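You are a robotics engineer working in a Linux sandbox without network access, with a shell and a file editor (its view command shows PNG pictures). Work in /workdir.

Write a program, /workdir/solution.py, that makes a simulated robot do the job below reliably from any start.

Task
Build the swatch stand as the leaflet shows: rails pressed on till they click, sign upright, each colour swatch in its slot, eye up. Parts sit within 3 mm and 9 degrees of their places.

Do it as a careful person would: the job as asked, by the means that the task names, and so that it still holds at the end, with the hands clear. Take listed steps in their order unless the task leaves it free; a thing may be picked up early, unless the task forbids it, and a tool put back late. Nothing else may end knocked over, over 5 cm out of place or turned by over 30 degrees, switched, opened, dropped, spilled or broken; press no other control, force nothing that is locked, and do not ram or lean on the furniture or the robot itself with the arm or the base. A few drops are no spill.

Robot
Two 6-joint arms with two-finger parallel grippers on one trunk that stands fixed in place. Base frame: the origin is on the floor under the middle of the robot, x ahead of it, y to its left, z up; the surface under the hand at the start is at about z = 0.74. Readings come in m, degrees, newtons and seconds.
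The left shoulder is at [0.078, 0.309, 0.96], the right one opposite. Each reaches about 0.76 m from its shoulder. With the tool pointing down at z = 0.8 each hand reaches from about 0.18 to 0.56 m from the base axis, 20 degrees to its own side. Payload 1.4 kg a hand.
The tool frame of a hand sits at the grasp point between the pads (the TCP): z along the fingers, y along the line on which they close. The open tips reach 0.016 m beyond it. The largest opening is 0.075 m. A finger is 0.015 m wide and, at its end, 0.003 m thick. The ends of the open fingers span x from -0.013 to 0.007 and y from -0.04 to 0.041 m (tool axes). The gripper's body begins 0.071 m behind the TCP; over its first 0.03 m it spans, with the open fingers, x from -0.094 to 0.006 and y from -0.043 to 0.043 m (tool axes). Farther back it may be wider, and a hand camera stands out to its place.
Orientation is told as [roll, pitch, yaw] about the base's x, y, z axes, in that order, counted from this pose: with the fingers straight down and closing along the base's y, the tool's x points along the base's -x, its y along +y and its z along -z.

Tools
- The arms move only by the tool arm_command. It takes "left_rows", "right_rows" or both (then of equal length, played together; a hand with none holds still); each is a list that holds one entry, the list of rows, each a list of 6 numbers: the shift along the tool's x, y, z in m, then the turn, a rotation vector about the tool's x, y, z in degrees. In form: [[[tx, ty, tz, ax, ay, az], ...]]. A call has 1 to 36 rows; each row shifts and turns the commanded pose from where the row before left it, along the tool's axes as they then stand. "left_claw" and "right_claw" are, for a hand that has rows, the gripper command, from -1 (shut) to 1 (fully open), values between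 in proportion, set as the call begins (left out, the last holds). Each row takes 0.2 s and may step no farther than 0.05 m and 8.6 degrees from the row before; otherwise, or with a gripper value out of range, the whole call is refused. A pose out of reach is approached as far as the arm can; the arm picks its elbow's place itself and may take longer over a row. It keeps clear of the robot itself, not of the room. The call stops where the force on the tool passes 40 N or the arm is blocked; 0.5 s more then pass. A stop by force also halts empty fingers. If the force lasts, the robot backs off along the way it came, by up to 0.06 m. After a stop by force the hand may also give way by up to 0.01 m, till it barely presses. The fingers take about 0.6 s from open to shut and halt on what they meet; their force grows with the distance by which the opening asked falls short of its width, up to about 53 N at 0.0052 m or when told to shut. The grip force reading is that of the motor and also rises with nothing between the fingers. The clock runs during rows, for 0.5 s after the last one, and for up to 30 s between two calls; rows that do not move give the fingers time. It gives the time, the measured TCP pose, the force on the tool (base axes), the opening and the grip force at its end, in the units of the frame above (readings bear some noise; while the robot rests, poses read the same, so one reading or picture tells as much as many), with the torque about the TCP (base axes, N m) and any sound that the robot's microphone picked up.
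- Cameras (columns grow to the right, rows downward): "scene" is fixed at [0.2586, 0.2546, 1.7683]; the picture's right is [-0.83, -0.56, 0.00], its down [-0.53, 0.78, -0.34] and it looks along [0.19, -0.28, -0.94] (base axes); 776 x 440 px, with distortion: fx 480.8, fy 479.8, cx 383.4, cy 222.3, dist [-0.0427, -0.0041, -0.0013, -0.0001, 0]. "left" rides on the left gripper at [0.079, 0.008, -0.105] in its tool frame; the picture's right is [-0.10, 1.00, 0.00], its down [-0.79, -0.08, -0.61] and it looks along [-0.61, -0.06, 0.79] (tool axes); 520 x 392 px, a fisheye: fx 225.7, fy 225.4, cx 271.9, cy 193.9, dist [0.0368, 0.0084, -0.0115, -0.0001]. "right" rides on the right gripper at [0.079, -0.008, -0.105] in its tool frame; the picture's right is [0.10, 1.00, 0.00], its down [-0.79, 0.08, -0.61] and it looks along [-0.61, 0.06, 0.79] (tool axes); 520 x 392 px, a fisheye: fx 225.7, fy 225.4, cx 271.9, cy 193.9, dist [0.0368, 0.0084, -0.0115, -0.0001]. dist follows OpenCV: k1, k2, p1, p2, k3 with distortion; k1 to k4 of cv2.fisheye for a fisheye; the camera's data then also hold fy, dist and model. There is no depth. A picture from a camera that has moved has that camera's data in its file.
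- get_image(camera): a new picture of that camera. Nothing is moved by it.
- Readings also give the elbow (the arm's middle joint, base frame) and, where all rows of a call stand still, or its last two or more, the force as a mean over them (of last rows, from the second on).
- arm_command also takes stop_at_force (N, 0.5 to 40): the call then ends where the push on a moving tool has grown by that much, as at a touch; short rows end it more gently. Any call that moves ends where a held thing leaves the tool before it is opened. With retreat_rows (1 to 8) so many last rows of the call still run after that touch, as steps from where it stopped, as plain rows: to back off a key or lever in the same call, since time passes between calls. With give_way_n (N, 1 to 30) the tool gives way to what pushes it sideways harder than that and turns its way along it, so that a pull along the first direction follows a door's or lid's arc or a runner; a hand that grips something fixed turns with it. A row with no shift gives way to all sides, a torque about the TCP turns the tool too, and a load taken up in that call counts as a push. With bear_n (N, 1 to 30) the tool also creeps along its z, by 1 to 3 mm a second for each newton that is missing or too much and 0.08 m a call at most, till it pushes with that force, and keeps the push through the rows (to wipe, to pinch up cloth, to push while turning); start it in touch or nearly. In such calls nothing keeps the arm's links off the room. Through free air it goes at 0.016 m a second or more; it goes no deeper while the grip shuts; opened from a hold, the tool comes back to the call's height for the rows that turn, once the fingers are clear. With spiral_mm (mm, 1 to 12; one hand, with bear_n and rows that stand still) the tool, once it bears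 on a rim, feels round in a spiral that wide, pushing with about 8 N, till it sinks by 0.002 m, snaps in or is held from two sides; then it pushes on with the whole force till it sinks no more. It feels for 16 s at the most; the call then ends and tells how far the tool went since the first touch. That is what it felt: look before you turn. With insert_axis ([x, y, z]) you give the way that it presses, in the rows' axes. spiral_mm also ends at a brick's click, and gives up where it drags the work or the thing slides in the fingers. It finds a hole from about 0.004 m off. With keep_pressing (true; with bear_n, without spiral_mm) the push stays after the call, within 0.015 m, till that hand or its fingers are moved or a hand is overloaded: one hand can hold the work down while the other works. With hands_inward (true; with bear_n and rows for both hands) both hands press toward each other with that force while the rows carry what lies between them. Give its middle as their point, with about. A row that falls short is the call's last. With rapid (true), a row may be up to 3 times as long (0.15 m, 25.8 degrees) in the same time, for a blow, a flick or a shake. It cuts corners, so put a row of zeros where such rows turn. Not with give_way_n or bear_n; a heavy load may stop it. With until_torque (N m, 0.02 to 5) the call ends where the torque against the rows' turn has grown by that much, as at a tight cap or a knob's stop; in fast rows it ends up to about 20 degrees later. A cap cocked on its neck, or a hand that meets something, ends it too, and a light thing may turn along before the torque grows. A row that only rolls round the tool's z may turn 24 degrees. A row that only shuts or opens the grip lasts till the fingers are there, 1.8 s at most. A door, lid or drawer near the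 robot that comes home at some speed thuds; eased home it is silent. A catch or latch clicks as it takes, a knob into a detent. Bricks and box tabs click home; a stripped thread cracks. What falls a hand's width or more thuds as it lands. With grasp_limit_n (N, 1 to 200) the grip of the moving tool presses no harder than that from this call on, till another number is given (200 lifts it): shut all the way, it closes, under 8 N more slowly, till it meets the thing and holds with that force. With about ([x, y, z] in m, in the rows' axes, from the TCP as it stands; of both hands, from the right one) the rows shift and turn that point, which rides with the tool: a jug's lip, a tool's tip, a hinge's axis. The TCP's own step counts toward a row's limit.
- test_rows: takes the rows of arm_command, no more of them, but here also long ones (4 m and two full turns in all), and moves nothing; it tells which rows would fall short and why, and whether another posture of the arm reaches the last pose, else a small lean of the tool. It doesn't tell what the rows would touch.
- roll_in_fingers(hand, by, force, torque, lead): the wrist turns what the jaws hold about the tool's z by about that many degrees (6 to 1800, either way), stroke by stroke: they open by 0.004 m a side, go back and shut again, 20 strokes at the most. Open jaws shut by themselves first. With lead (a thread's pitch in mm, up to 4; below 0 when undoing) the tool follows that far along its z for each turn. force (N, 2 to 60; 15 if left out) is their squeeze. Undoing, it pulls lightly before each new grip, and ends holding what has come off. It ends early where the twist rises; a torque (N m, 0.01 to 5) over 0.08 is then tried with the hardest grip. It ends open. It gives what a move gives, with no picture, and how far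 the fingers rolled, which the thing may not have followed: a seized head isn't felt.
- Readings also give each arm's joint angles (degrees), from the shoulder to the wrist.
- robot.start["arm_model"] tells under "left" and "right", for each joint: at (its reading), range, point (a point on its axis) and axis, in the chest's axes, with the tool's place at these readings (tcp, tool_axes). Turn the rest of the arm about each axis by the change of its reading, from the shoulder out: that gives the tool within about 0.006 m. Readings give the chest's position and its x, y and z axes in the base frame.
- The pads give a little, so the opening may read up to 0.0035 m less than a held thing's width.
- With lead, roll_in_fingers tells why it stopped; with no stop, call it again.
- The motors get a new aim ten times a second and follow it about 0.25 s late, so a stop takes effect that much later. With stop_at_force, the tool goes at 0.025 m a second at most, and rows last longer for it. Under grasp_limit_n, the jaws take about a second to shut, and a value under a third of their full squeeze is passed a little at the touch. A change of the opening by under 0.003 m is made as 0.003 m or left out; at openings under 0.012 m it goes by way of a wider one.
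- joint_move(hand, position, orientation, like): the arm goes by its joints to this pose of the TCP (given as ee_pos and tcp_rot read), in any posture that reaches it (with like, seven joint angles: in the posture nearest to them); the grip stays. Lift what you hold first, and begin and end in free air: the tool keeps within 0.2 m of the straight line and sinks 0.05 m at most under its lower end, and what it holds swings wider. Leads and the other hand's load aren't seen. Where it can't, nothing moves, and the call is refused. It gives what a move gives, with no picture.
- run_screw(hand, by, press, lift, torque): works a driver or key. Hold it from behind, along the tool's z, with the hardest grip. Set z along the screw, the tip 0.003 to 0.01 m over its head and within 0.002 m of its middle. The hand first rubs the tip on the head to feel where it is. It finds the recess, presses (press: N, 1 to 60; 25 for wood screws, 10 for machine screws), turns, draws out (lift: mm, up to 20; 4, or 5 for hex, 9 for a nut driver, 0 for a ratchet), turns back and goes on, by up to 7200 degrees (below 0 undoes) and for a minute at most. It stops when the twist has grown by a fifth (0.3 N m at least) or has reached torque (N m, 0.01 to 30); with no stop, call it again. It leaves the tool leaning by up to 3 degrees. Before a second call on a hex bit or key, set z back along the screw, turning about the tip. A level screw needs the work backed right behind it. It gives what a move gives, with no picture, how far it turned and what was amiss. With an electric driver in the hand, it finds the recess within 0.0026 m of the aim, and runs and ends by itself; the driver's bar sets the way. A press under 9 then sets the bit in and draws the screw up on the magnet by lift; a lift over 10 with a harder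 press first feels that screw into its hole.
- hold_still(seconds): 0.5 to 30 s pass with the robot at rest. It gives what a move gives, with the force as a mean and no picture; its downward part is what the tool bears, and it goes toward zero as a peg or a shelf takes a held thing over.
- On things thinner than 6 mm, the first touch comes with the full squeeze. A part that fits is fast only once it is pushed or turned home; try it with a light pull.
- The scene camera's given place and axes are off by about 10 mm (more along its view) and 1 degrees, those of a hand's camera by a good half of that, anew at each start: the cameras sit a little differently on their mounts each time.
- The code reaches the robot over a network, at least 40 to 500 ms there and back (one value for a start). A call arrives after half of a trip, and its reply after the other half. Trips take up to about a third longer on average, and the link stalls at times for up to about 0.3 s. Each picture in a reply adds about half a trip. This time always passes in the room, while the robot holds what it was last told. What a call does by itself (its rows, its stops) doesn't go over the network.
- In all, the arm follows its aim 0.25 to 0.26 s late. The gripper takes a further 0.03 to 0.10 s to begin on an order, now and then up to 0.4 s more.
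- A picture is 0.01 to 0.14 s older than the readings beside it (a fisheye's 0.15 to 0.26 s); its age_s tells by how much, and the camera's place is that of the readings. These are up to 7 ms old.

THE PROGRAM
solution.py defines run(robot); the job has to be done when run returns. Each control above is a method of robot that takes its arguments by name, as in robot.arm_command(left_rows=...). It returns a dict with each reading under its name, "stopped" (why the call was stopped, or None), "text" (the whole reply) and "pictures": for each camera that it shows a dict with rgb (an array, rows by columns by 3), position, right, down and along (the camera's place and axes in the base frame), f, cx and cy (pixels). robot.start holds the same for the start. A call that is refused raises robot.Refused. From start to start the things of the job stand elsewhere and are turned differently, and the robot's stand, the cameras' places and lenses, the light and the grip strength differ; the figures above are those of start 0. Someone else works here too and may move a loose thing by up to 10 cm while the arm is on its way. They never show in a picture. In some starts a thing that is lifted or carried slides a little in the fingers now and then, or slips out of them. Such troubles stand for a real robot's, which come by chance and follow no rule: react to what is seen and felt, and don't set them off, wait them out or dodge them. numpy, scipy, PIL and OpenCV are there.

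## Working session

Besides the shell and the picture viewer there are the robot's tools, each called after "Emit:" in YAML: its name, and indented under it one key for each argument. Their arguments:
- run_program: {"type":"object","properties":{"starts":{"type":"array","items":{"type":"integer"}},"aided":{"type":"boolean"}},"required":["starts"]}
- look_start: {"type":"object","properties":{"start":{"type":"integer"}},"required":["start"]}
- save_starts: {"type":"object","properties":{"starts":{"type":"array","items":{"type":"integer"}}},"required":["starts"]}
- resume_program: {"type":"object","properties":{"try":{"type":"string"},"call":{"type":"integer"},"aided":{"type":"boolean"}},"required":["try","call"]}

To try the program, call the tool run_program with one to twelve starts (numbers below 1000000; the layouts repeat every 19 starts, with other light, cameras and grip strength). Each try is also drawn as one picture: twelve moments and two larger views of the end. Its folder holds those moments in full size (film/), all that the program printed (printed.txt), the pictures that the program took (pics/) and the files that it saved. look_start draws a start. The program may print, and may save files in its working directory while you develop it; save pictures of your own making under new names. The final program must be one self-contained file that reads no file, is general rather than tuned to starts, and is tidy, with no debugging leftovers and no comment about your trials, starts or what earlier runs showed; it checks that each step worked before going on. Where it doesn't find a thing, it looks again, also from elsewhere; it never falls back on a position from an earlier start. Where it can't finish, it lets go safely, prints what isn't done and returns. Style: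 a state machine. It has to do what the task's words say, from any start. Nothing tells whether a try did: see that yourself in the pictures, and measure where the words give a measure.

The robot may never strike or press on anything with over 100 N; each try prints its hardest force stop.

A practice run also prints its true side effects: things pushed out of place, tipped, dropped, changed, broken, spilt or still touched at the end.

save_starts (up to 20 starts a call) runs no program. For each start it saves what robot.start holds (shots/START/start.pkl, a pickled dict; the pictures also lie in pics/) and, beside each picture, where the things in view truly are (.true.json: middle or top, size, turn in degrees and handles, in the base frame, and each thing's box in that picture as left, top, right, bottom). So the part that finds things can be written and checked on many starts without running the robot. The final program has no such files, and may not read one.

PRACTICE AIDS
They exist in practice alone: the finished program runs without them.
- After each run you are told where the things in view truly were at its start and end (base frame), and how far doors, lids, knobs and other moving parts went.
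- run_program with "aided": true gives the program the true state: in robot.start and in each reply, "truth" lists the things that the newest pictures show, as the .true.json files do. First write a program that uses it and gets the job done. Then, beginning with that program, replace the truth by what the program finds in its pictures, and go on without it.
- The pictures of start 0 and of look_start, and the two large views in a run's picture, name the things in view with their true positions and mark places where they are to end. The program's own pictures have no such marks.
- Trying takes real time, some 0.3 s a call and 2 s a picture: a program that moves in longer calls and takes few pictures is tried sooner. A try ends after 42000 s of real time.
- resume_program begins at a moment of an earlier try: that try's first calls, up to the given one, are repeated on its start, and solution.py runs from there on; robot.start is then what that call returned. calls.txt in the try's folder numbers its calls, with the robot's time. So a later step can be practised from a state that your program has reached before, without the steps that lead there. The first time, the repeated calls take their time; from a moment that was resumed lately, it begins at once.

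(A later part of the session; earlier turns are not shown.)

Emit:
run_program:
  starts: [235,201,250,251,252,253,254,255,256,257,258,259]

```text
start 235: the program ran to its end; ended at 2361 s after 475 calls; force stops 0; side effects: none; picture: runs/038_start235/film.png
truly, at the start (base frame, m): swatch stand plinth middle [0.542, 0.029, 0.753], turned -104.0 degrees; colour swatch middle [0.485, -0.325, 0.769], turned -90.0 degrees; colour swatch middle [0.545, 0.405, 0.769], turned -87.0 degrees; colour swatch middle [0.553, 0.265, 0.769], turned -87.0 degrees; colour swatch middle [0.545, -0.185, 0.769], turned -90.0 degrees; colour swatch middle [0.485, -0.185, 0.769], turned -90.0 degrees; colour swatch middle [0.549, 0.335, 0.769], turned -87.0 degrees; colour swatch middle [0.489, 0.331, 0.769], turned -87.0 degrees; colour swatch middle [0.485, 0.401, 0.769], turned -87.0 degrees; colour swatch middle [0.545, -0.255, 0.769], turned -90.0 degrees; colour swatch middle [0.494, 0.261, 0.769], turned -87.0 degrees; colour swatch middle [0.485, -0.255, 0.769], turned -90.0 degrees; colour swatch middle [0.545, -0.325, 0.769], turned -90.0 degrees; header sign middle [0.67, -0.255, 0.808], turned -90.0 degrees; low rail middle [0.609, 0.339, 0.752], turned -87.0 degrees; middle rail middle [0.605, -0.255, 0.76], turned -90.0 degrees
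truly, at the end (base frame, m): swatch stand plinth middle [0.486, -0.12, 0.788], turned -123.0 degrees; colour swatch middle [0.485, -0.325, 0.769], turned -90.0 degrees; colour swatch middle [0.545, 0.405, 0.769], turned -87.0 degrees; colour swatch middle [0.553, 0.265, 0.769], turned -87.0 degrees; colour swatch middle [0.546, -0.186, 0.769], turned -90.0 degrees; colour swatch middle [0.486, -0.186, 0.769], turned -90.0 degrees; colour swatch middle [0.549, 0.335, 0.769], turned -87.0 degrees; colour swatch middle [0.489, 0.331, 0.769], turned -87.0 degrees; colour swatch middle [0.485, 0.401, 0.769], turned -87.0 degrees; colour swatch middle [0.545, -0.255, 0.769], turned -90.0 degrees; colour swatch middle [0.494, 0.261, 0.769], turned -87.0 degrees; colour swatch middle [0.485, -0.255, 0.769], turned -90.0 degrees; colour swatch middle [0.545, -0.325, 0.769], turned -90.0 degrees; header sign middle [0.67, -0.255, 0.808], turned -90.0 degrees; low rail middle [0.609, 0.339, 0.752], turned -87.0 degrees; middle rail middle [0.605, -0.255, 0.76], turned -90.0 degrees
Not done: low rail, middle rail, high rail, white swatch, grey swatch, brown swatch, black swatch, green swatch, teal swatch, blue swatch, purple swatch, red swatch, orange swatch, yellow swatch, pink swatch, sign

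start 201: the program ran to its end; ended at 1389 s after 575 calls; force stops 0; side effects: none; picture: runs/038_start201/film.png
truly, at the start (base frame, m): swatch stand plinth middle [0.47, 0.087, 0.753], turned 171.0 degrees; colour swatch middle [0.435, -0.325, 0.769], turned -90.0 degrees; colour swatch middle [0.495, 0.425, 0.769], turned -90.0 degrees; colour swatch middle [0.495, 0.285, 0.769], turned -90.0 degrees; colour swatch middle [0.495, -0.185, 0.769], turned -90.0 degrees; colour swatch middle [0.435, -0.185, 0.769], turned -90.0 degrees; colour swatch middle [0.495, 0.355, 0.769], turned -90.0 degrees; colour swatch middle [0.435, 0.355, 0.769], turned -90.0 degrees; colour swatch middle [0.435, 0.425, 0.769], turned -90.0 degrees; colour swatch middle [0.495, -0.255, 0.769], turned -90.0 degrees; colour swatch middle [0.435, 0.285, 0.769], turned -90.0 degrees; colour swatch middle [0.435, -0.255, 0.769], turned -90.0 degrees; colour swatch middle [0.495, -0.325, 0.769], turned -90.0 degrees; header sign middle [0.62, -0.255, 0.808], turned -90.0 degrees; low rail middle [0.563, 0.358, 0.752], turned 83.0 degrees; middle rail middle [0.532, -0.276, 0.755], turned -94.0 degrees
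truly, at the end (base frame, m): swatch stand plinth middle [0.364, 0.007, 0.753], turned -177.0 degrees; colour swatch middle [0.422, 0.072, 0.784], turned 3.0 degrees; colour swatch middle [0.382, 0.07, 0.784], turned -177.0 degrees; colour swatch middle [0.342, 0.068, 0.784], turned 2.0 degrees; colour swatch middle [0.301, 0.065, 0.784], turned -177.0 degrees; colour swatch middle [0.424, 0.024, 0.8], turned -178.0 degrees; colour swatch middle [0.383, 0.022, 0.8], turned -177.0 degrees; colour swatch middle [0.344, 0.02, 0.8], turned -178.0 degrees; colour swatch middle [0.304, 0.019, 0.8], turned -177.0 degrees; colour swatch middle [0.426, -0.024, 0.816], turned -177.0 degrees; colour swatch middle [0.386, -0.026, 0.816], turned 2.0 degrees; colour swatch middle [0.346, -0.028, 0.816], turned -177.0 degrees; colour swatch middle [0.306, -0.032, 0.816], turned 3.0 degrees; header sign middle [0.369, -0.071, 0.817], turned -177.0 degrees; low rail middle [0.361, 0.069, 0.761], turned 3.0 degrees; middle rail middle [0.364, 0.021, 0.769], turned -177.0 degrees

start 250: the program ran to its end; ended at 1367 s after 573 calls; force stops 0; side effects: none; picture: runs/038_start250/film.png
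truly, at the start (base frame, m): swatch stand plinth middle [0.523, 0.069, 0.753], turned 37.0 degrees; colour swatch middle [0.435, -0.325, 0.769], turned -90.0 degrees; colour swatch middle [0.495, 0.425, 0.769], turned -90.0 degrees; colour swatch middle [0.495, 0.285, 0.769], turned -90.0 degrees; colour swatch middle [0.495, -0.185, 0.769], turned -90.0 degrees; colour swatch middle [0.435, -0.185, 0.769], turned -90.0 degrees; colour swatch middle [0.495, 0.355, 0.769], turned -90.0 degrees; colour swatch middle [0.435, 0.355, 0.769], turned -90.0 degrees; colour swatch middle [0.435, 0.425, 0.769], turned -90.0 degrees; colour swatch middle [0.495, -0.255, 0.769], turned -90.0 degrees; colour swatch middle [0.435, 0.285, 0.769], turned -90.0 degrees; colour swatch middle [0.435, -0.255, 0.769], turned -90.0 degrees; colour swatch middle [0.495, -0.325, 0.769], turned -90.0 degrees; header sign middle [0.62, -0.255, 0.808], turned -90.0 degrees; low rail middle [0.513, 0.376, 0.752], turned 90.0 degrees; middle rail middle [0.555, -0.255, 0.76], turned -90.0 degrees
truly, at the end (base frame, m): swatch stand plinth middle [0.351, 0.02, 0.753], turned -180.0 degrees; colour swatch middle [0.411, 0.082, 0.784], turned 0.0 degrees; colour swatch middle [0.371, 0.082, 0.784], turned 180.0 degrees; colour swatch middle [0.331, 0.082, 0.784], turned -1.0 degrees; colour swatch middle [0.291, 0.082, 0.784], turned -180.0 degrees; colour swatch middle [0.411, 0.034, 0.8], turned 180.0 degrees; colour swatch middle [0.371, 0.034, 0.8], turned -180.0 degrees; colour swatch middle [0.331, 0.034, 0.8], turned 180.0 degrees; colour swatch middle [0.292, 0.034, 0.8], turned -180.0 degrees; colour swatch middle [0.411, -0.014, 0.816], turned -180.0 degrees; colour swatch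 middle [0.371, -0.014, 0.816], turned 1.0 degrees; colour swatch middle [0.331, -0.014, 0.816], turned 179.0 degrees; colour swatch middle [0.292, -0.014, 0.816], turned 0.0 degrees; header sign middle [0.352, -0.054, 0.817], turned -180.0 degrees; low rail middle [0.351, 0.082, 0.761], turned 0.0 degrees; middle rail middle [0.351, 0.034, 0.769], turned -180.0 degrees

start 251: the program ran to its end; ended at 629 s after 240 calls; force stops 0; side effects: none; picture: runs/038_start251/film.png
truly, at the start (base frame, m): swatch stand plinth middle [0.569, 0.092, 0.753], turned 69.0 degrees; colour swatch middle [0.485, -0.275, 0.769], turned -90.0 degrees; colour swatch middle [0.562, 0.453, 0.769], turned -90.0 degrees; colour swatch middle [0.563, 0.313, 0.769], turned -90.0 degrees; colour swatch middle [0.545, -0.135, 0.769], turned -90.0 degrees; colour swatch middle [0.485, -0.135, 0.769], turned -90.0 degrees; colour swatch middle [0.563, 0.383, 0.769], turned -90.0 degrees; colour swatch middle [0.503, 0.382, 0.769], turned -90.0 degrees; colour swatch middle [0.502, 0.452, 0.769], turned -90.0 degrees; colour swatch middle [0.545, -0.205, 0.769], turned -90.0 degrees; colour swatch middle [0.503, 0.312, 0.769], turned -90.0 degrees; colour swatch middle [0.485, -0.205, 0.769], turned -90.0 degrees; colour swatch middle [0.545, -0.275, 0.769], turned -90.0 degrees; header sign middle [0.67, -0.205, 0.808], turned -90.0 degrees; low rail middle [0.623, 0.383, 0.752], turned -90.0 degrees; middle rail middle [0.615, -0.215, 0.755], turned 77.0 degrees
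truly, at the end (base frame, m): swatch stand plinth middle [0.334, 0.046, 0.753], turned -179.0 degrees; colour swatch middle [0.485, -0.275, 0.769], turned -90.0 degrees; colour swatch middle [0.562, 0.453, 0.769], turned -90.0 degrees; colour swatch middle [0.563, 0.313, 0.769], turned -90.0 degrees; colour swatch middle [0.545, -0.135, 0.769], turned -90.0 degrees; colour swatch middle [0.485, -0.135, 0.769], turned -90.0 degrees; colour swatch middle [0.563, 0.383, 0.769], turned -90.0 degrees; colour swatch middle [0.503, 0.382, 0.769], turned -90.0 degrees; colour swatch middle [0.502, 0.452, 0.769], turned -90.0 degrees; colour swatch middle [0.545, -0.205, 0.769], turned -90.0 degrees; colour swatch middle [0.503, 0.312, 0.769], turned -90.0 degrees; colour swatch middle [0.485, -0.205, 0.769], turned -90.0 degrees; colour swatch middle [0.545, -0.275, 0.769], turned -90.0 degrees; header sign middle [0.67, -0.205, 0.808], turned -90.0 degrees; low rail middle [0.333, 0.108, 0.761], turned -180.0 degrees; middle rail middle [0.311, 0.327, 0.756], turned 92.0 degrees
Not done: middle rail, high rail, white swatch, grey swatch, brown swatch, black swatch, green swatch, teal swatch, blue swatch, purple swatch, red swatch, orange swatch, yellow swatch, pink swatch, sign

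start 252: the program ran to its end; ended at 1465 s after 545 calls; force stops 0; side effects: none; picture: runs/038_start252/film.png
truly, at the start (base frame, m): swatch stand plinth middle [0.537, 0.028, 0.753], turned 101.0 degrees; colour swatch middle [0.435, -0.325, 0.769], turned -90.0 degrees; colour swatch middle [0.502, 0.432, 0.769], turned -89.0 degrees; colour swatch middle [0.504, 0.292, 0.769], turned -89.0 degrees; colour swatch middle [0.495, -0.185, 0.769], turned -90.0 degrees; colour swatch middle [0.435, -0.185, 0.769], turned -90.0 degrees; colour swatch middle [0.503, 0.362, 0.769], turned -89.0 degrees; colour swatch middle [0.443, 0.361, 0.769], turned -89.0 degrees; colour swatch middle [0.442, 0.431, 0.769], turned -89.0 degrees; colour swatch middle [0.495, -0.255, 0.769], turned -90.0 degrees; colour swatch middle [0.444, 0.291, 0.769], turned -89.0 degrees; colour swatch middle [0.435, -0.255, 0.769], turned -90.0 degrees; colour swatch middle [0.495, -0.325, 0.769], turned -90.0 degrees; header sign middle [0.62, -0.255, 0.808], turned -90.0 degrees; low rail middle [0.563, 0.363, 0.752], turned -89.0 degrees; middle rail middle [0.555, -0.255, 0.76], turned -90.0 degrees
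truly, at the end (base frame, m): swatch stand plinth middle [0.354, 0.014, 0.753], turned -179.0 degrees; colour swatch middle [0.412, 0.077, 0.784], turned 1.0 degrees; colour swatch middle [0.372, 0.076, 0.784], turned -179.0 degrees; colour swatch middle [0.332, 0.075, 0.784], turned 2.0 degrees; colour swatch middle [0.292, 0.074, 0.784], turned -179.0 degrees; colour swatch middle [0.413, 0.029, 0.8], turned -179.0 degrees; colour swatch middle [0.374, 0.028, 0.8], turned -178.0 degrees; colour swatch middle [0.333, 0.025, 0.8], turned -179.0 degrees; colour swatch middle [0.294, 0.026, 0.8], turned -179.0 degrees; colour swatch middle [0.414, -0.019, 0.816], turned -179.0 degrees; colour swatch middle [0.375, -0.02, 0.816], turned 1.0 degrees; colour swatch middle [0.334, -0.019, 0.816], turned -179.0 degrees; colour swatch middle [0.295, -0.022, 0.816], turned 1.0 degrees; header sign middle [0.356, -0.064, 0.817], turned -179.0 degrees; low rail middle [0.352, 0.076, 0.761], turned -179.0 degrees; middle rail middle [0.354, 0.028, 0.769], turned -179.0 degrees

start 253: the program ran to its end; ended at 1215 s after 546 calls; force stops 0; side effects: none; picture: runs/038_start253/film.png
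truly, at the start (base frame, m): swatch stand plinth middle [0.466, 0.036, 0.753], turned -174.0 degrees; colour swatch middle [0.438, -0.326, 0.769], turned -93.0 degrees; colour swatch middle [0.495, 0.425, 0.769], turned -90.0 degrees; colour swatch middle [0.495, 0.285, 0.769], turned -90.0 degrees; colour swatch middle [0.507, -0.19, 0.769], turned -93.0 degrees; colour swatch middle [0.447, -0.186, 0.769], turned -93.0 degrees; colour swatch middle [0.495, 0.355, 0.769], turned -90.0 degrees; colour swatch middle [0.435, 0.355, 0.769], turned -90.0 degrees; colour swatch middle [0.435, 0.425, 0.769], turned -90.0 degrees; colour swatch middle [0.502, -0.26, 0.769], turned -93.0 degrees; colour swatch middle [0.435, 0.285, 0.769], turned -90.0 degrees; colour swatch middle [0.442, -0.256, 0.769], turned -93.0 degrees; colour swatch middle [0.498, -0.33, 0.769], turned -93.0 degrees; header sign middle [0.627, -0.267, 0.808], turned -93.0 degrees; low rail middle [0.555, 0.355, 0.752], turned -90.0 degrees; middle rail middle [0.562, -0.263, 0.76], turned -93.0 degrees
truly, at the end (base frame, m): swatch stand plinth middle [0.353, 0.008, 0.753], turned -177.0 degrees; colour swatch middle [0.41, 0.074, 0.784], turned 3.0 degrees; colour swatch middle [0.37, 0.07, 0.784], turned -177.0 degrees; colour swatch middle [0.331, 0.068, 0.784], turned -177.0 degrees; colour swatch middle [0.29, 0.067, 0.784], turned -177.0 degrees; colour swatch middle [0.412, 0.024, 0.8], turned -177.0 degrees; colour swatch middle [0.373, 0.022, 0.8], turned -178.0 degrees; colour swatch middle [0.333, 0.02, 0.8], turned -178.0 degrees; colour swatch middle [0.293, 0.018, 0.8], turned -177.0 degrees; colour swatch middle [0.415, -0.023, 0.816], turned -177.0 degrees; colour swatch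 middle [0.375, -0.023, 0.816], turned -177.0 degrees; colour swatch middle [0.335, -0.027, 0.816], turned -178.0 degrees; colour swatch middle [0.295, -0.03, 0.816], turned 3.0 degrees; header sign middle [0.358, -0.07, 0.817], turned -177.0 degrees; low rail middle [0.35, 0.069, 0.761], turned -177.0 degrees; middle rail middle [0.353, 0.022, 0.769], turned -177.0 degrees

start 254: the program ran to its end; ended at 1320 s after 555 calls; force stops 0; side effects: none; picture: runs/038_start254/film.png
truly, at the start (base frame, m): swatch stand plinth middle [0.542, 0.029, 0.753], turned -104.0 degrees; colour swatch middle [0.485, -0.325, 0.769], turned -90.0 degrees; colour swatch middle [0.545, 0.405, 0.769], turned -87.0 degrees; colour swatch middle [0.553, 0.265, 0.769], turned -87.0 degrees; colour swatch middle [0.545, -0.185, 0.769], turned -90.0 degrees; colour swatch middle [0.485, -0.185, 0.769], turned -90.0 degrees; colour swatch middle [0.549, 0.335, 0.769], turned -87.0 degrees; colour swatch middle [0.489, 0.331, 0.769], turned -87.0 degrees; colour swatch middle [0.485, 0.401, 0.769], turned -87.0 degrees; colour swatch middle [0.545, -0.255, 0.769], turned -90.0 degrees; colour swatch middle [0.494, 0.261, 0.769], turned -87.0 degrees; colour swatch middle [0.485, -0.255, 0.769], turned -90.0 degrees; colour swatch middle [0.545, -0.325, 0.769], turned -90.0 degrees; header sign middle [0.67, -0.255, 0.808], turned -90.0 degrees; low rail middle [0.609, 0.339, 0.752], turned -87.0 degrees; middle rail middle [0.605, -0.255, 0.76], turned -90.0 degrees
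truly, at the end (base frame, m): swatch stand plinth middle [0.356, 0.003, 0.753], turned -179.0 degrees; colour swatch middle [0.415, 0.065, 0.784], turned 1.0 degrees; colour swatch middle [0.376, 0.065, 0.784], turned -179.0 degrees; colour swatch middle [0.335, 0.064, 0.784], turned 0.0 degrees; colour swatch middle [0.295, 0.063, 0.784], turned -179.0 degrees; colour swatch middle [0.417, 0.017, 0.8], turned 180.0 degrees; colour swatch middle [0.376, 0.017, 0.8], turned 1.0 degrees; colour swatch middle [0.336, 0.017, 0.8], turned 1.0 degrees; colour swatch middle [0.296, 0.016, 0.8], turned 180.0 degrees; colour swatch middle [0.417, -0.031, 0.816], turned -179.0 degrees; colour swatch middle [0.377, -0.031, 0.816], turned 2.0 degrees; colour swatch middle [0.337, -0.032, 0.816], turned -179.0 degrees; colour swatch middle [0.297, -0.032, 0.816], turned 1.0 degrees; header sign middle [0.357, -0.075, 0.817], turned -179.0 degrees; low rail middle [0.356, 0.065, 0.761], turned -179.0 degrees; middle rail middle [0.356, 0.017, 0.769], turned -179.0 degrees

start 255: the program ran to its end; ended at 1442 s after 599 calls; force stops 0; side effects: none; picture: runs/038_start255/film.png
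truly, at the start (base frame, m): swatch stand plinth middle [0.547, 0.051, 0.753], turned -179.0 degrees; colour swatch middle [0.485, -0.325, 0.769], turned -90.0 degrees; colour swatch middle [0.551, 0.41, 0.769], turned -93.0 degrees; colour swatch middle [0.545, 0.27, 0.769], turned -93.0 degrees; colour swatch middle [0.545, -0.185, 0.769], turned -90.0 degrees; colour swatch middle [0.485, -0.185, 0.769], turned -90.0 degrees; colour swatch middle [0.548, 0.34, 0.769], turned -93.0 degrees; colour swatch middle [0.488, 0.343, 0.769], turned -93.0 degrees; colour swatch middle [0.491, 0.413, 0.769], turned -93.0 degrees; colour swatch middle [0.545, -0.255, 0.769], turned -90.0 degrees; colour swatch middle [0.485, 0.273, 0.769], turned -93.0 degrees; colour swatch middle [0.485, -0.255, 0.769], turned -90.0 degrees; colour swatch middle [0.545, -0.325, 0.769], turned -90.0 degrees; header sign middle [0.67, -0.255, 0.808], turned -90.0 degrees; low rail middle [0.608, 0.337, 0.752], turned -93.0 degrees; middle rail middle [0.578, -0.245, 0.755], turned 88.0 degrees
truly, at the end (base frame, m): swatch stand plinth middle [0.363, 0.003, 0.753], turned -178.0 degrees; colour swatch middle [0.422, 0.068, 0.784], turned 1.0 degrees; colour swatch middle [0.381, 0.065, 0.784], turned -178.0 degrees; colour swatch middle [0.341, 0.065, 0.784], turned 2.0 degrees; colour swatch middle [0.301, 0.063, 0.784], turned -178.0 degrees; colour swatch middle [0.423, 0.019, 0.8], turned -179.0 degrees; colour swatch middle [0.383, 0.018, 0.8], turned -179.0 degrees; colour swatch middle [0.343, 0.017, 0.8], turned -178.0 degrees; colour swatch middle [0.303, 0.015, 0.8], turned -178.0 degrees; colour swatch middle [0.424, -0.028, 0.816], turned -179.0 degrees; colour swatch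 middle [0.384, -0.03, 0.816], turned 2.0 degrees; colour swatch middle [0.344, -0.031, 0.816], turned -178.0 degrees; colour swatch middle [0.305, -0.031, 0.816], turned 2.0 degrees; header sign middle [0.366, -0.075, 0.817], turned -178.0 degrees; low rail middle [0.361, 0.065, 0.761], turned -178.0 degrees; middle rail middle [0.363, 0.017, 0.769], turned -178.0 degrees

start 256: the program ran to its end; ended at 1351 s after 547 calls; force stops 0; side effects: none; picture: runs/038_start256/film.png
truly, at the start (base frame, m): swatch stand plinth middle [0.545, -0.062, 0.753], turned -175.0 degrees; colour swatch middle [0.485, -0.425, 0.769], turned -90.0 degrees; colour swatch middle [0.548, 0.303, 0.769], turned -86.0 degrees; colour swatch middle [0.557, 0.164, 0.769], turned -86.0 degrees; colour swatch middle [0.545, -0.285, 0.769], turned -90.0 degrees; colour swatch middle [0.485, -0.285, 0.769], turned -90.0 degrees; colour swatch middle [0.552, 0.234, 0.769], turned -86.0 degrees; colour swatch middle [0.493, 0.23, 0.769], turned -86.0 degrees; colour swatch middle [0.488, 0.3, 0.769], turned -86.0 degrees; colour swatch middle [0.545, -0.355, 0.769], turned -90.0 degrees; colour swatch middle [0.497, 0.16, 0.769], turned -86.0 degrees; colour swatch middle [0.485, -0.355, 0.769], turned -90.0 degrees; colour swatch middle [0.545, -0.425, 0.769], turned -90.0 degrees; header sign middle [0.67, -0.355, 0.808], turned -90.0 degrees; low rail middle [0.605, 0.23, 0.752], turned 99.0 degrees; middle rail middle [0.605, -0.355, 0.76], turned -90.0 degrees
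truly, at the end (base frame, m): swatch stand plinth middle [0.369, -0.028, 0.753], turned 177.0 degrees; colour swatch middle [0.432, 0.032, 0.784], turned -3.0 degrees; colour swatch middle [0.391, 0.033, 0.784], turned -3.0 degrees; colour swatch middle [0.351, 0.035, 0.784], turned -3.0 degrees; colour swatch middle [0.311, 0.036, 0.784], turned 177.0 degrees; colour swatch middle [0.429, -0.017, 0.8], turned 177.0 degrees; colour swatch middle [0.389, -0.015, 0.8], turned -3.0 degrees; colour swatch middle [0.35, -0.011, 0.8], turned -3.0 degrees; colour swatch middle [0.31, -0.011, 0.8], turned -3.0 degrees; colour swatch middle [0.427, -0.063, 0.816], turned -3.0 degrees; colour swatch middle [0.386, -0.063, 0.816], turned -3.0 degrees; colour swatch middle [0.347, -0.06, 0.816], turned -3.0 degrees; colour swatch middle [0.306, -0.059, 0.816], turned -3.0 degrees; header sign middle [0.365, -0.106, 0.817], turned 177.0 degrees; low rail middle [0.372, 0.034, 0.761], turned 177.0 degrees; middle rail middle [0.369, -0.014, 0.769], turned -3.0 degrees

start 257: the program ran to its end; ended at 1254 s after 554 calls; force stops 0; side effects: none; picture: runs/038_start257/film.png
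truly, at the start (base frame, m): swatch stand plinth middle [0.488, 0.06, 0.753], turned 24.0 degrees; colour swatch middle [0.435, -0.325, 0.769], turned -90.0 degrees; colour swatch middle [0.495, 0.425, 0.769], turned -90.0 degrees; colour swatch middle [0.495, 0.285, 0.769], turned -90.0 degrees; colour swatch middle [0.495, -0.185, 0.769], turned -90.0 degrees; colour swatch middle [0.435, -0.185, 0.769], turned -90.0 degrees; colour swatch middle [0.495, 0.355, 0.769], turned -90.0 degrees; colour swatch middle [0.435, 0.355, 0.769], turned -90.0 degrees; colour swatch middle [0.435, 0.425, 0.769], turned -90.0 degrees; colour swatch middle [0.495, -0.255, 0.769], turned -90.0 degrees; colour swatch middle [0.435, 0.285, 0.769], turned -90.0 degrees; colour swatch middle [0.435, -0.255, 0.769], turned -90.0 degrees; colour swatch middle [0.495, -0.325, 0.769], turned -90.0 degrees; header sign middle [0.62, -0.255, 0.808], turned -90.0 degrees; low rail middle [0.555, 0.355, 0.752], turned -90.0 degrees; middle rail middle [0.555, -0.255, 0.76], turned -90.0 degrees
truly, at the end (base frame, m): swatch stand plinth middle [0.349, 0.024, 0.753], turned -179.0 degrees; colour swatch middle [0.408, 0.087, 0.784], turned 0.0 degrees; colour swatch middle [0.368, 0.084, 0.784], turned -179.0 degrees; colour swatch middle [0.328, 0.086, 0.784], turned 0.0 degrees; colour swatch middle [0.288, 0.085, 0.784], turned -179.0 degrees; colour swatch middle [0.409, 0.039, 0.8], turned -180.0 degrees; colour swatch middle [0.369, 0.039, 0.8], turned -179.0 degrees; colour swatch middle [0.328, 0.038, 0.8], turned -179.0 degrees; colour swatch middle [0.289, 0.038, 0.8], turned -179.0 degrees; colour swatch middle [0.409, -0.009, 0.816], turned -180.0 degrees; colour swatch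 middle [0.369, -0.01, 0.816], turned 2.0 degrees; colour swatch middle [0.329, -0.01, 0.816], turned -179.0 degrees; colour swatch middle [0.29, -0.013, 0.816], turned 1.0 degrees; header sign middle [0.35, -0.054, 0.817], turned -179.0 degrees; low rail middle [0.348, 0.086, 0.761], turned -179.0 degrees; middle rail middle [0.349, 0.038, 0.769], turned -179.0 degrees

start 258: the program ran to its end; ended at 1358 s after 552 calls; force stops 0; side effects: none; picture: runs/038_start258/film.png
truly, at the start (base frame, m): swatch stand plinth middle [0.47, 0.087, 0.753], turned 171.0 degrees; colour swatch middle [0.435, -0.325, 0.769], turned -90.0 degrees; colour swatch middle [0.495, 0.425, 0.769], turned -90.0 degrees; colour swatch middle [0.495, 0.285, 0.769], turned -90.0 degrees; colour swatch middle [0.495, -0.185, 0.769], turned -90.0 degrees; colour swatch middle [0.435, -0.185, 0.769], turned -90.0 degrees; colour swatch middle [0.495, 0.355, 0.769], turned -90.0 degrees; colour swatch middle [0.435, 0.355, 0.769], turned -90.0 degrees; colour swatch middle [0.435, 0.425, 0.769], turned -90.0 degrees; colour swatch middle [0.495, -0.255, 0.769], turned -90.0 degrees; colour swatch middle [0.435, 0.285, 0.769], turned -90.0 degrees; colour swatch middle [0.435, -0.255, 0.769], turned -90.0 degrees; colour swatch middle [0.495, -0.325, 0.769], turned -90.0 degrees; header sign middle [0.62, -0.255, 0.808], turned -90.0 degrees; low rail middle [0.563, 0.358, 0.752], turned 83.0 degrees; middle rail middle [0.532, -0.276, 0.755], turned -94.0 degrees
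truly, at the end (base frame, m): swatch stand plinth middle [0.365, 0.007, 0.753], turned -178.0 degrees; colour swatch middle [0.423, 0.072, 0.784], turned 2.0 degrees; colour swatch middle [0.383, 0.07, 0.784], turned -177.0 degrees; colour swatch middle [0.343, 0.068, 0.784], turned 2.0 degrees; colour swatch middle [0.303, 0.066, 0.784], turned -178.0 degrees; colour swatch middle [0.425, 0.023, 0.8], turned -179.0 degrees; colour swatch middle [0.385, 0.022, 0.8], turned -177.0 degrees; colour swatch middle [0.344, 0.02, 0.8], turned -177.0 degrees; colour swatch middle [0.305, 0.019, 0.8], turned -178.0 degrees; colour swatch middle [0.427, -0.025, 0.816], turned -179.0 degrees; colour swatch middle [0.387, -0.026, 0.816], turned 3.0 degrees; colour swatch middle [0.347, -0.028, 0.816], turned -178.0 degrees; colour swatch middle [0.307, -0.029, 0.816], turned 2.0 degrees; header sign middle [0.369, -0.071, 0.817], turned -178.0 degrees; low rail middle [0.363, 0.069, 0.761], turned 2.0 degrees; middle rail middle [0.365, 0.021, 0.769], turned -178.0 degrees

start 259: the program ran to its end; ended at 1502 s after 591 calls; force stops 0; side effects: none; picture: runs/038_start259/film.png
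truly, at the start (base frame, m): swatch stand plinth middle [0.521, -0.056, 0.753], turned -30.0 degrees; colour swatch middle [0.485, -0.425, 0.769], turned -90.0 degrees; colour swatch middle [0.545, 0.325, 0.769], turned -90.0 degrees; colour swatch middle [0.545, 0.185, 0.769], turned -90.0 degrees; colour swatch middle [0.545, -0.285, 0.769], turned -90.0 degrees; colour swatch middle [0.485, -0.285, 0.769], turned -90.0 degrees; colour swatch middle [0.545, 0.255, 0.769], turned -90.0 degrees; colour swatch middle [0.485, 0.255, 0.769], turned -90.0 degrees; colour swatch middle [0.485, 0.325, 0.769], turned -90.0 degrees; colour swatch middle [0.545, -0.355, 0.769], turned -90.0 degrees; colour swatch middle [0.485, 0.185, 0.769], turned -90.0 degrees; colour swatch middle [0.485, -0.355, 0.769], turned -90.0 degrees; colour swatch middle [0.545, -0.425, 0.769], turned -90.0 degrees; header sign middle [0.67, -0.355, 0.808], turned -90.0 degrees; low rail middle [0.605, 0.255, 0.752], turned -90.0 degrees; middle rail middle [0.613, -0.364, 0.755], turned 73.0 degrees
truly, at the end (base frame, m): swatch stand plinth middle [0.356, -0.029, 0.753], turned 179.0 degrees; colour swatch middle [0.417, 0.032, 0.784], turned -1.0 degrees; colour swatch middle [0.376, 0.033, 0.784], turned 179.0 degrees; colour swatch middle [0.337, 0.033, 0.784], turned -1.0 degrees; colour swatch middle [0.296, 0.033, 0.784], turned 180.0 degrees; colour swatch middle [0.415, -0.016, 0.8], turned 179.0 degrees; colour swatch middle [0.376, -0.016, 0.8], turned 0.0 degrees; colour swatch middle [0.336, -0.015, 0.8], turned -1.0 degrees; colour swatch middle [0.296, -0.016, 0.8], turned 179.0 degrees; colour swatch middle [0.415, -0.064, 0.816], turned -1.0 degrees; colour swatch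 middle [0.375, -0.064, 0.816], turned 0.0 degrees; colour swatch middle [0.335, -0.063, 0.816], turned -1.0 degrees; colour swatch middle [0.295, -0.063, 0.816], turned -1.0 degrees; header sign middle [0.355, -0.107, 0.817], turned 180.0 degrees; low rail middle [0.356, 0.033, 0.761], turned 0.0 degrees; middle rail middle [0.356, -0.015, 0.769], turned 179.0 degrees
```

```bash
cd /workdir; python3 dev/sm.py 038 | cut -c1-700; awk '/draw_plinth/{f=1} f{print}' runs/038_start235/say.txt | cut -c1-170 | sed -n 1,75p
```

```text
** 038_start201
 draw-p.. ; 108 highR l in8.9 f2. <snap> ; 135 whit r in6.6 f-0.3 |0.79 z1.3 r3. ; 165 grey l in7.9 f0. |0.89 z-0.7 r-3... ; 251 gree r in8.1 f1.1 |0.87 z-1.1 r-3.1.... ; 392 oran l in-0.3 |0.6 z0.5 r-0.9 |0.7 z4.3 r4.6 |0.75 z1.1 r0.5.. draw-t ; 495 sign r |0.71 z0.6 r0.5 draw-t,,, i.48/-0.,, i.59/0.8 i.66/3.7 i.0/0. i.59/0.1,,,,,,,
end 575 t 1389.1 cpu 130.0 plinth [353.8   7.5 740.5] -177.12
** 038_start235
 draw-p STOP@39 draw-p !43 draw_plinth: the plinth is not where it was!~~~~~~~ !46 search: the plinth is not to be seen!~~~~~~~ !99 search: the plinth is not to be seen!~~~~~~~ !153 search: the plinth is not to be seen!~~~~~~~ !207 search: the plinth is not to be seen!~~~~~~~ !261 search: the plinth is not to be seen!~~~~~~~ !315 search: the plinth is not to be seen!~~~~~~~ !369 search: the plinth is not to be seen!~~~~~~~ !423 search: the plinth is not to be seen!
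end 475 t 2360.8 cpu 783.13 plinth [478.7  42.6 740. ] -108.82
** 038_start250
 draw-p draw-p ; 56 lowR l.... ; 171 grey l in8.2 f1.1 |0.72 z0.6 r0.4 ; 201 brow r in7.8 f0.8 |0.88 z-0.7 r0.5......... draw-t ; 500 sign r |0.94 z-0.8 r2.7 draw-t,,,,,,,,,,,,,
end 573 t 1366.9 cpu 229.51 plinth [347.4  12.4 741.2] 179.2
** 038_start251
 draw-p draw-p. ; 87 middR r !114 carry: the middle rail is not to be seen in the fingers! draw-p !136 carry: the middle rail is not to be seen in the fingers! in4.5 !153 press: the middle rail does not click! in6.2 f2.3 !167 feel: the middle rail has come down beside its seat! in4.4 !180 press: the middle rail does not click! in6.7 f1.2 !192 feel: the middle rail has come down beside its seat! in2.9 !203 press: the middle rail does not click! in3.3 !217 press: the middle rail does not click! in2.5 !231 press: the middle rail does not click!
end 240 t 628.7 cpu 79.36 plinth [329.8  47.1 740.3] -179.3
** 038_start252
 draw-p..... ; 169 brow r in7. f0. |0.81 z-0.8 r-0.7...... ; 363 oran l in7.3 f0.5 |0.66 z1.6 r2.2.. draw-t ; 463 sign r |0.83 z-1. r-0.5 draw-t !497 return_trays: the tray has moved! draw-t,,, i.79/5.,,,, i.64/3.1,,,,,
end 545 t 1465.0 cpu 121.44 plinth [341.1   8.  741.2] -179.99
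** 038_start253
 !24 find_plinth: the plinth has moved! draw-p.. ; 92 highR l in8.5 f1.8 <snap>.. ; 173 brow r in8.3 f0.8 |0.85 z-0.7 r0.8....... ; 391 yell l in8.1 f0.9 |0.86 z-0.5 r-2.5. draw-t ; 463 sign r |0.93 z-0.7 r-0.6 draw-t,,,,,,,,,,,,,,
end 546 t 1215.0 cpu 102.25 plinth [360.9  -2.1 740.9] -179.67
** 038_start254
 draw-p draw-p..... ; 187 brow r in7.4 f0.4 |0.89 z-0.9 r0.6........ ; 437 pink r in7.6 f0.4 |0.79 z-0.1 r-0.7 draw-t ; 480 sign r |0.93 z-0.8 r-0.6 draw-t i.57/0.,,,,,,,,,,,,,
end 555 t 1319.9 cpu 107.21 plinth [352.9   6.1 741.2] -178.44
** 038_start255
 draw-p. ; 69 middR r... ; 179 grey l in7.5 f0.6 |0.79 z0.7 r1.3... ; 298 teal l in8.5 f1.1 |0.91 z-1.4 r-3.1.. ; 384 red r in7. f-0.4 |0.9 z-1.3 r-4.2 ; 413 oran l in1. |0.54 z1. r-1. |0.67 z2.9 r0.4 ; 443 yell l in7.2 f1.1 |0.8 z-0.4 r-2.3. draw-t ; 516 sign r |0.87 z0.4 r-0.1 draw-t,,, i.58/-0.8 i.63/4.,, i.56/0.4,,,,,,,,
end 599 t 1442.3 cpu 242.06 plinth [358.    9.3 741.6] -177.19
** 038_start256
 !24 find_plinth: the plinth has moved! draw-p !30 draw_plinth: the plinth has moved! draw-p ; 50 lowR l in4.3 <snap>....... ; 261 teal l in7.8 f0.7 |0.91 z-1.6 r-3.6... ; 373 oran l in7.5 f0.2 |0.72 z0.6 r1.5 ; 404 yell l in7.3 f0.8 |0.86 z-0.3 r-0.7. draw-t ; 475 sign r |0.9 z-0.7 r-0.9 draw-t,,,,,,,,,,,,,
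end 547 t 1351.2 cpu 123.78 plinth [360.7 -32.2 741.3] 175.87
** 038_start257
 draw-p draw-p........ ; 265 teal l in8.5 f1.2 |0.9 z-1.1 r-2.6... ; 373 oran l in8.9 f0.8 |0.9 z0.3 r-5.9. ; 431 pink r in7.6 f0.2 |0.81 z0.1 r-0. draw-t ; 474 sign r |0.94 z-1.2 r-1.1 draw-t i.51/0.7,,,,,,,,,,,,,
end 554 t 1254.2 cpu 109.8 plinth [345.7  13.9 741. ] 179.32
** 038_start258
 draw-p. ; 69 middR r in9.3 f2.7 <snap>... ; 190 brow r in7.3 f0.3 |0.84 z-0.2 r1.... ; 299 blue l in7.7 f1.1 |0.9 z0. r-1...... draw-t ; 476 sign r |0.95 z-0.2 r-0.4 draw-t,,,,,,,,,,,,,,
end 552 t 1358.0 cpu 118.48 plinth [354.2   6.6 740.6] -178.02
** 038_start259
 draw-p draw-p ; 60 lowR l in9.4 f5.8 f1.9 <snap>... ; 187 grey l in8.6 f1.2 |0.78 z0.6 r0.4. ; 244 blac r in7.2 f0.2 |0.88 z-0.9 r-1.9.... ; 389 red r in7.3 f0.2 |0.89 z-1. r-2.7 ; 418 oran l in8. f0.6 |0.88 z-0.7 r-2.1 ; 447 yell l in7.7 f0.5 |0.86 z-0.9 r-3.2. draw-t ; 517 sign r |0.92 z-0.8 r-0.8 draw-t,,,,,,,,,,,,,
end 591 t 1501.9 cpu 108.64 plinth [349.6 -25.1 741.6] 179.22
== 30 draw_plinth t 115.9 cpu 47.23
  # room 25.64 -118.27 77.11
  # plan plinth right 10 40 [93.6 76.7 31.2] [-0.6  0.1 -0.8] [345.  -5.]
   31 r to [594.  -73.  856.2] err [-0.8  0.7  0.8] [ 0.3 -0.1  0. ] F [-4. -2. -0.] op 39.8
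   see 32 tray+ 0.86 OK 344 d [-0.2 -0.1 -0.8] [0.  0.1 0.1]
   see 32 plinth 0.87 OK 495 d [ 0.5 -0.   0.2] [ 0.  -0.1  0. ]
   33 r to [594.1 -73.2 796.2] err [ 0.3  1.1 -1.1] [ 0.2 -0.2  0. ] F [ 0. -0.  2.] op 39.8
   see 34 tray+ 0.62 OK 412 d [-0.1 -0.7  1.2] [-0.2 -0.1  0. ]
   see 34 plinth 0.88 OK 384 d [-0.1  0.1  0.1] [ 0.1 -0.  -0.1]
   35 r to [593.5 -73.1 771.2] err [ 0.4 -1.5  2.5] [-0.2 -0.  -0. ] F [ 0. -0.  0.] op 39.8
   see 36 tray+ 0.52 FAIL 408 d [0. 0. 0.] [0. 0. 0.]
   see 36 plinth 0.84 OK 284 d [ 0.2 -0.1  0. ] [ 0.   0.1 -0.1]
   37 r to [593.5 -73.1 771.1] err [-0.1 -0.   0.6] [ 0.  -0.1  0.1] F [-0. -1.  1.] op 39.8
   38 r play  [593.5 -72.7 771.6] F [0.3, -0.5, 0.9] op 18.7  
   39 r play  [522.3 -73.5 769.4] F [1.0, 0.6, -0.1] op 0.0 stopped in row 10 (right hand): the held thing left the tool; the commanded pose is now the measured one ['sto
   39 r to [496.8 -69.  772.6] err [25.6 -4.5 -3.2] [-1.6 -0.7 -1.3] F [ 1.  1. -0.] op 0.0
   40 r play  [530.8 -72.8 772.6] F [1.6, 0.1, -1.6] op 25.4  
   41 r to [530.8 -72.8 832.6] err [-11.7  -6.4 -19.5] [-1.8  3.7 -0.7] F [ 1.  1. -4.] op 25.7
   see 42 tray+ 0.84 OK 475 d [1.5 1.1 1.4] [ 0.1 -0.3  0.1]
   see 42 plinth 0.1 OK 333 d [-22.9  23.7   1. ] [0.1 0.1 2.1]
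   see 42 plinth 0.11 OK 297 d [-15.7  46.1   0.9] [ 0.2  0.2 -0.3]
   see 42 plinth 0.14 OK 259 d [35.8 22.5 27. ] [ 3.5 -2.5 -8.1]
  # track arm 68.86 259
   43 r to [ 330. -340.  930.] err [28.   2.6 20.3] [ 1.  -7.9 -3.4] F [ 2.  0. -0.] op 40.2
== 43 draw_plinth t 153.3 cpu 50.49
  # room 26.39 -73.25 71.09
  # plan plinth right 33 33 [ 5.6 78.5 29.7] [-0.6  0.  -0.8] [345.  -5.]
   44 r to [551.4  11.8 854.7] err [1.  2.3 4.6] [ 0.5 -0.7 -0. ] F [-2. -2.  0.] op 40.2
   see 45 plinth 0.0 FAIL 304 d [0. 0. 0.] [0. 0. 0.]
   see 45 plinth -0.0 FAIL 304 d [0. 0. 0.] [0. 0. 0.]
   see 45 plinth 0.04 FAIL 304 d [0. 0. 0.] [0. 0. 0.]
  # TROUBLE the plinth is not where it was
== 45 back_off t 159.5 cpu 52.77
   46 r to [ 330. -340.  930.] err [ 2.3 -0.7  1.3] [-0.1 -0.1 -0.1] F [ 2. -1.  0.] op 40.2
== 46 search t 167.9 cpu 52.81
   47 l to [426.1  86.1 896.5] err [ 0.7 -1.3 -1. ] [-0.  -0.2 -0.2] F [-2.  2. -1.] op 74.9
   see 48 tray+ 0.9 OK 88 d [-0.4 -1.6 -0.5] [-0.2 -0.1  0.2]
   see 48 tray+ 0.18 FAIL 187 d [0. 0. 0.] [0. 0. 0.]
   49 l to [414.7  18.5 896.5] err [ 0.2  1.3 -1. ] [-0.   0.   0.5] F [-1.  1.  1.] op 74.9
   see 50 tray+ 0.94 OK 404 d [ 0.5 -1.8 -0.9] [-0.2 -0.  -0. ]
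   see 50 tray+ 0.22 FAIL 579 d [0. 0. 0.] [0. 0. 0.]
   52 l to [490.4 110.1 896.5] err [-0.3 -0.9  0.8] [-0.2  0.1 -0.2] F [-1. -0.  0.] op 74.9
   see 53 tray+ 0.0 FAIL 0 d [0. 0. 0.] [0. 0. 0.]
   see 53 tray+ 0.27 FAIL 189 d [0. 0. 0.] [0. 0. 0.]
  # located plinth 0.0 [478.9  42.5 740. ] -108.91 [0. 0. 1.]
   54 l to [484.7  82.3 896.5] err [-0.5 -0.1 -1.7] [0.3 0.1 0.3] F [ 0. -0. -0.] op 74.9
   see 55 tray+ 0.73 OK 124 d [ 1.  -0.4  0.4] [-0.1 -0.2  0. ]
   see 55 tray+ 0.17 FAIL 316 d [0. 0. 0.] [0. 0. 0.]
   56 l to [477.2  14.2 896.5] err [0.7 0.2 1.8] [-0.2 -0.2 -0.1] F [-3.  3. -1.] op 74.9
   see 57 tray+ 0.89 OK 480 d [ 0.4 -1.3 -0.5] [-0.1 -0.1  0. ]
   see 57 tray+ 0.21 FAIL 481 d [0. 0. 0.] [0. 0. 0.]
   59 l to [521.4 120.1 896.5] err [-0.3 -0.1 -2.1] [-0.1  0.4 -0.1] F [-1.  0. -1.] op 74.9
   see 60 tray+ 0.87 OK 38 d [ 1.3 -0.3 -0.2] [-0.1 -0.2  0. ]
   see 60 tray+ 0.16 FAIL 186 d [0. 0. 0.] [0. 0. 0.]
  # located plinth 0.0 [478.9  42.5 740. ] -108.91 [0. 0. 1.]
   61 l to [287.5  95.6 896.5] err [ 0.9 -1.   0.6] [-0.4  0.1  0.2] F [ 1. -1.  0.] op 74.9
   see 62 tray+ 0.6 OK 172 d [-0.7 -0.1 -0.9] [-0.1  0.1  0.1]
   see 62 tray+ 0.17 FAIL 243 d [0. 0. 0.] [0. 0. 0.]
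   63 l to [262.2  31.9 896.5] err [-0.  -0.1  0.3] [-0.3 -0.1  0.1] F [-0.  1.  0.] op 74.9
   see 64 tray+ 0.96 OK 218 d [-0.8 -1.1 -1.4] [-0.2  0.1  0. ]
   see 64 tray+ 0.43 OK 311 d [-12.8 -14.1   1.6] [-0.1 -0.  -1.3]
   66 l to [355.4 105.4 896.5] err [-1.1 -1.4  0.4] [0.2 0.1 0.4] F [-2.  1. -2.] op 74.9
   see 67 tray+ 0.0 FAIL 0 d [0. 0. 0.] [0. 0. 0.]
   see 67 tray+ 0.22 FAIL 349 d [0. 0. 0.] [0. 0. 0.]
  # located plinth 0.0 [478.8  41.9 740. ] -108.91 [0. 0. 1.]
   68 l to [471.5 345.4 896.5] err [ 1.3  2.  -1.7] [ 0.3 -0.4 -0. ] F [-1. -0. -1.] op 74.9
   see 69 tray+ 0.87 OK 995 d [-1.9  1.8 -0.9] [0.3 0.2 0.1]
   see 69 tray+ 0.33 FAIL 150 d [0. 0. 0.] [0. 0. 0.]
   70 l to [502.6 284.3 896.5] err [-2.1  0.4  1.9] [ 0.5  0.2 -0.1] F [-3.  1. -0.] op 74.9
   see 71 tray+ 0.82 OK 629 d [-0.9 -0.3  0.1] [ 0.1  0.1 -0.1]
   see 71 tray+ 0.0 FAIL 0 d [0. 0. 0.] [0. 0. 0.]
   73 l to [508.9 402.8 896.5] err [-0.8 -0.7  0.9] [-0.1  0.2  0. ] F [-1. -1.  0.] op 74.9
   see 74 tray+ 0.93 OK 428 d [-0.9  1.6 -0.9] [ 0.2  0.1 -0.1]
   see 74 tray+ 0.72 OK 37 d [ 0.3  0.5 -2.1] [0.2 0.1 0. ]
  # located plinth 0.0 [478.8  41.9 740. ] -108.92 [0. 0. 1.]
```

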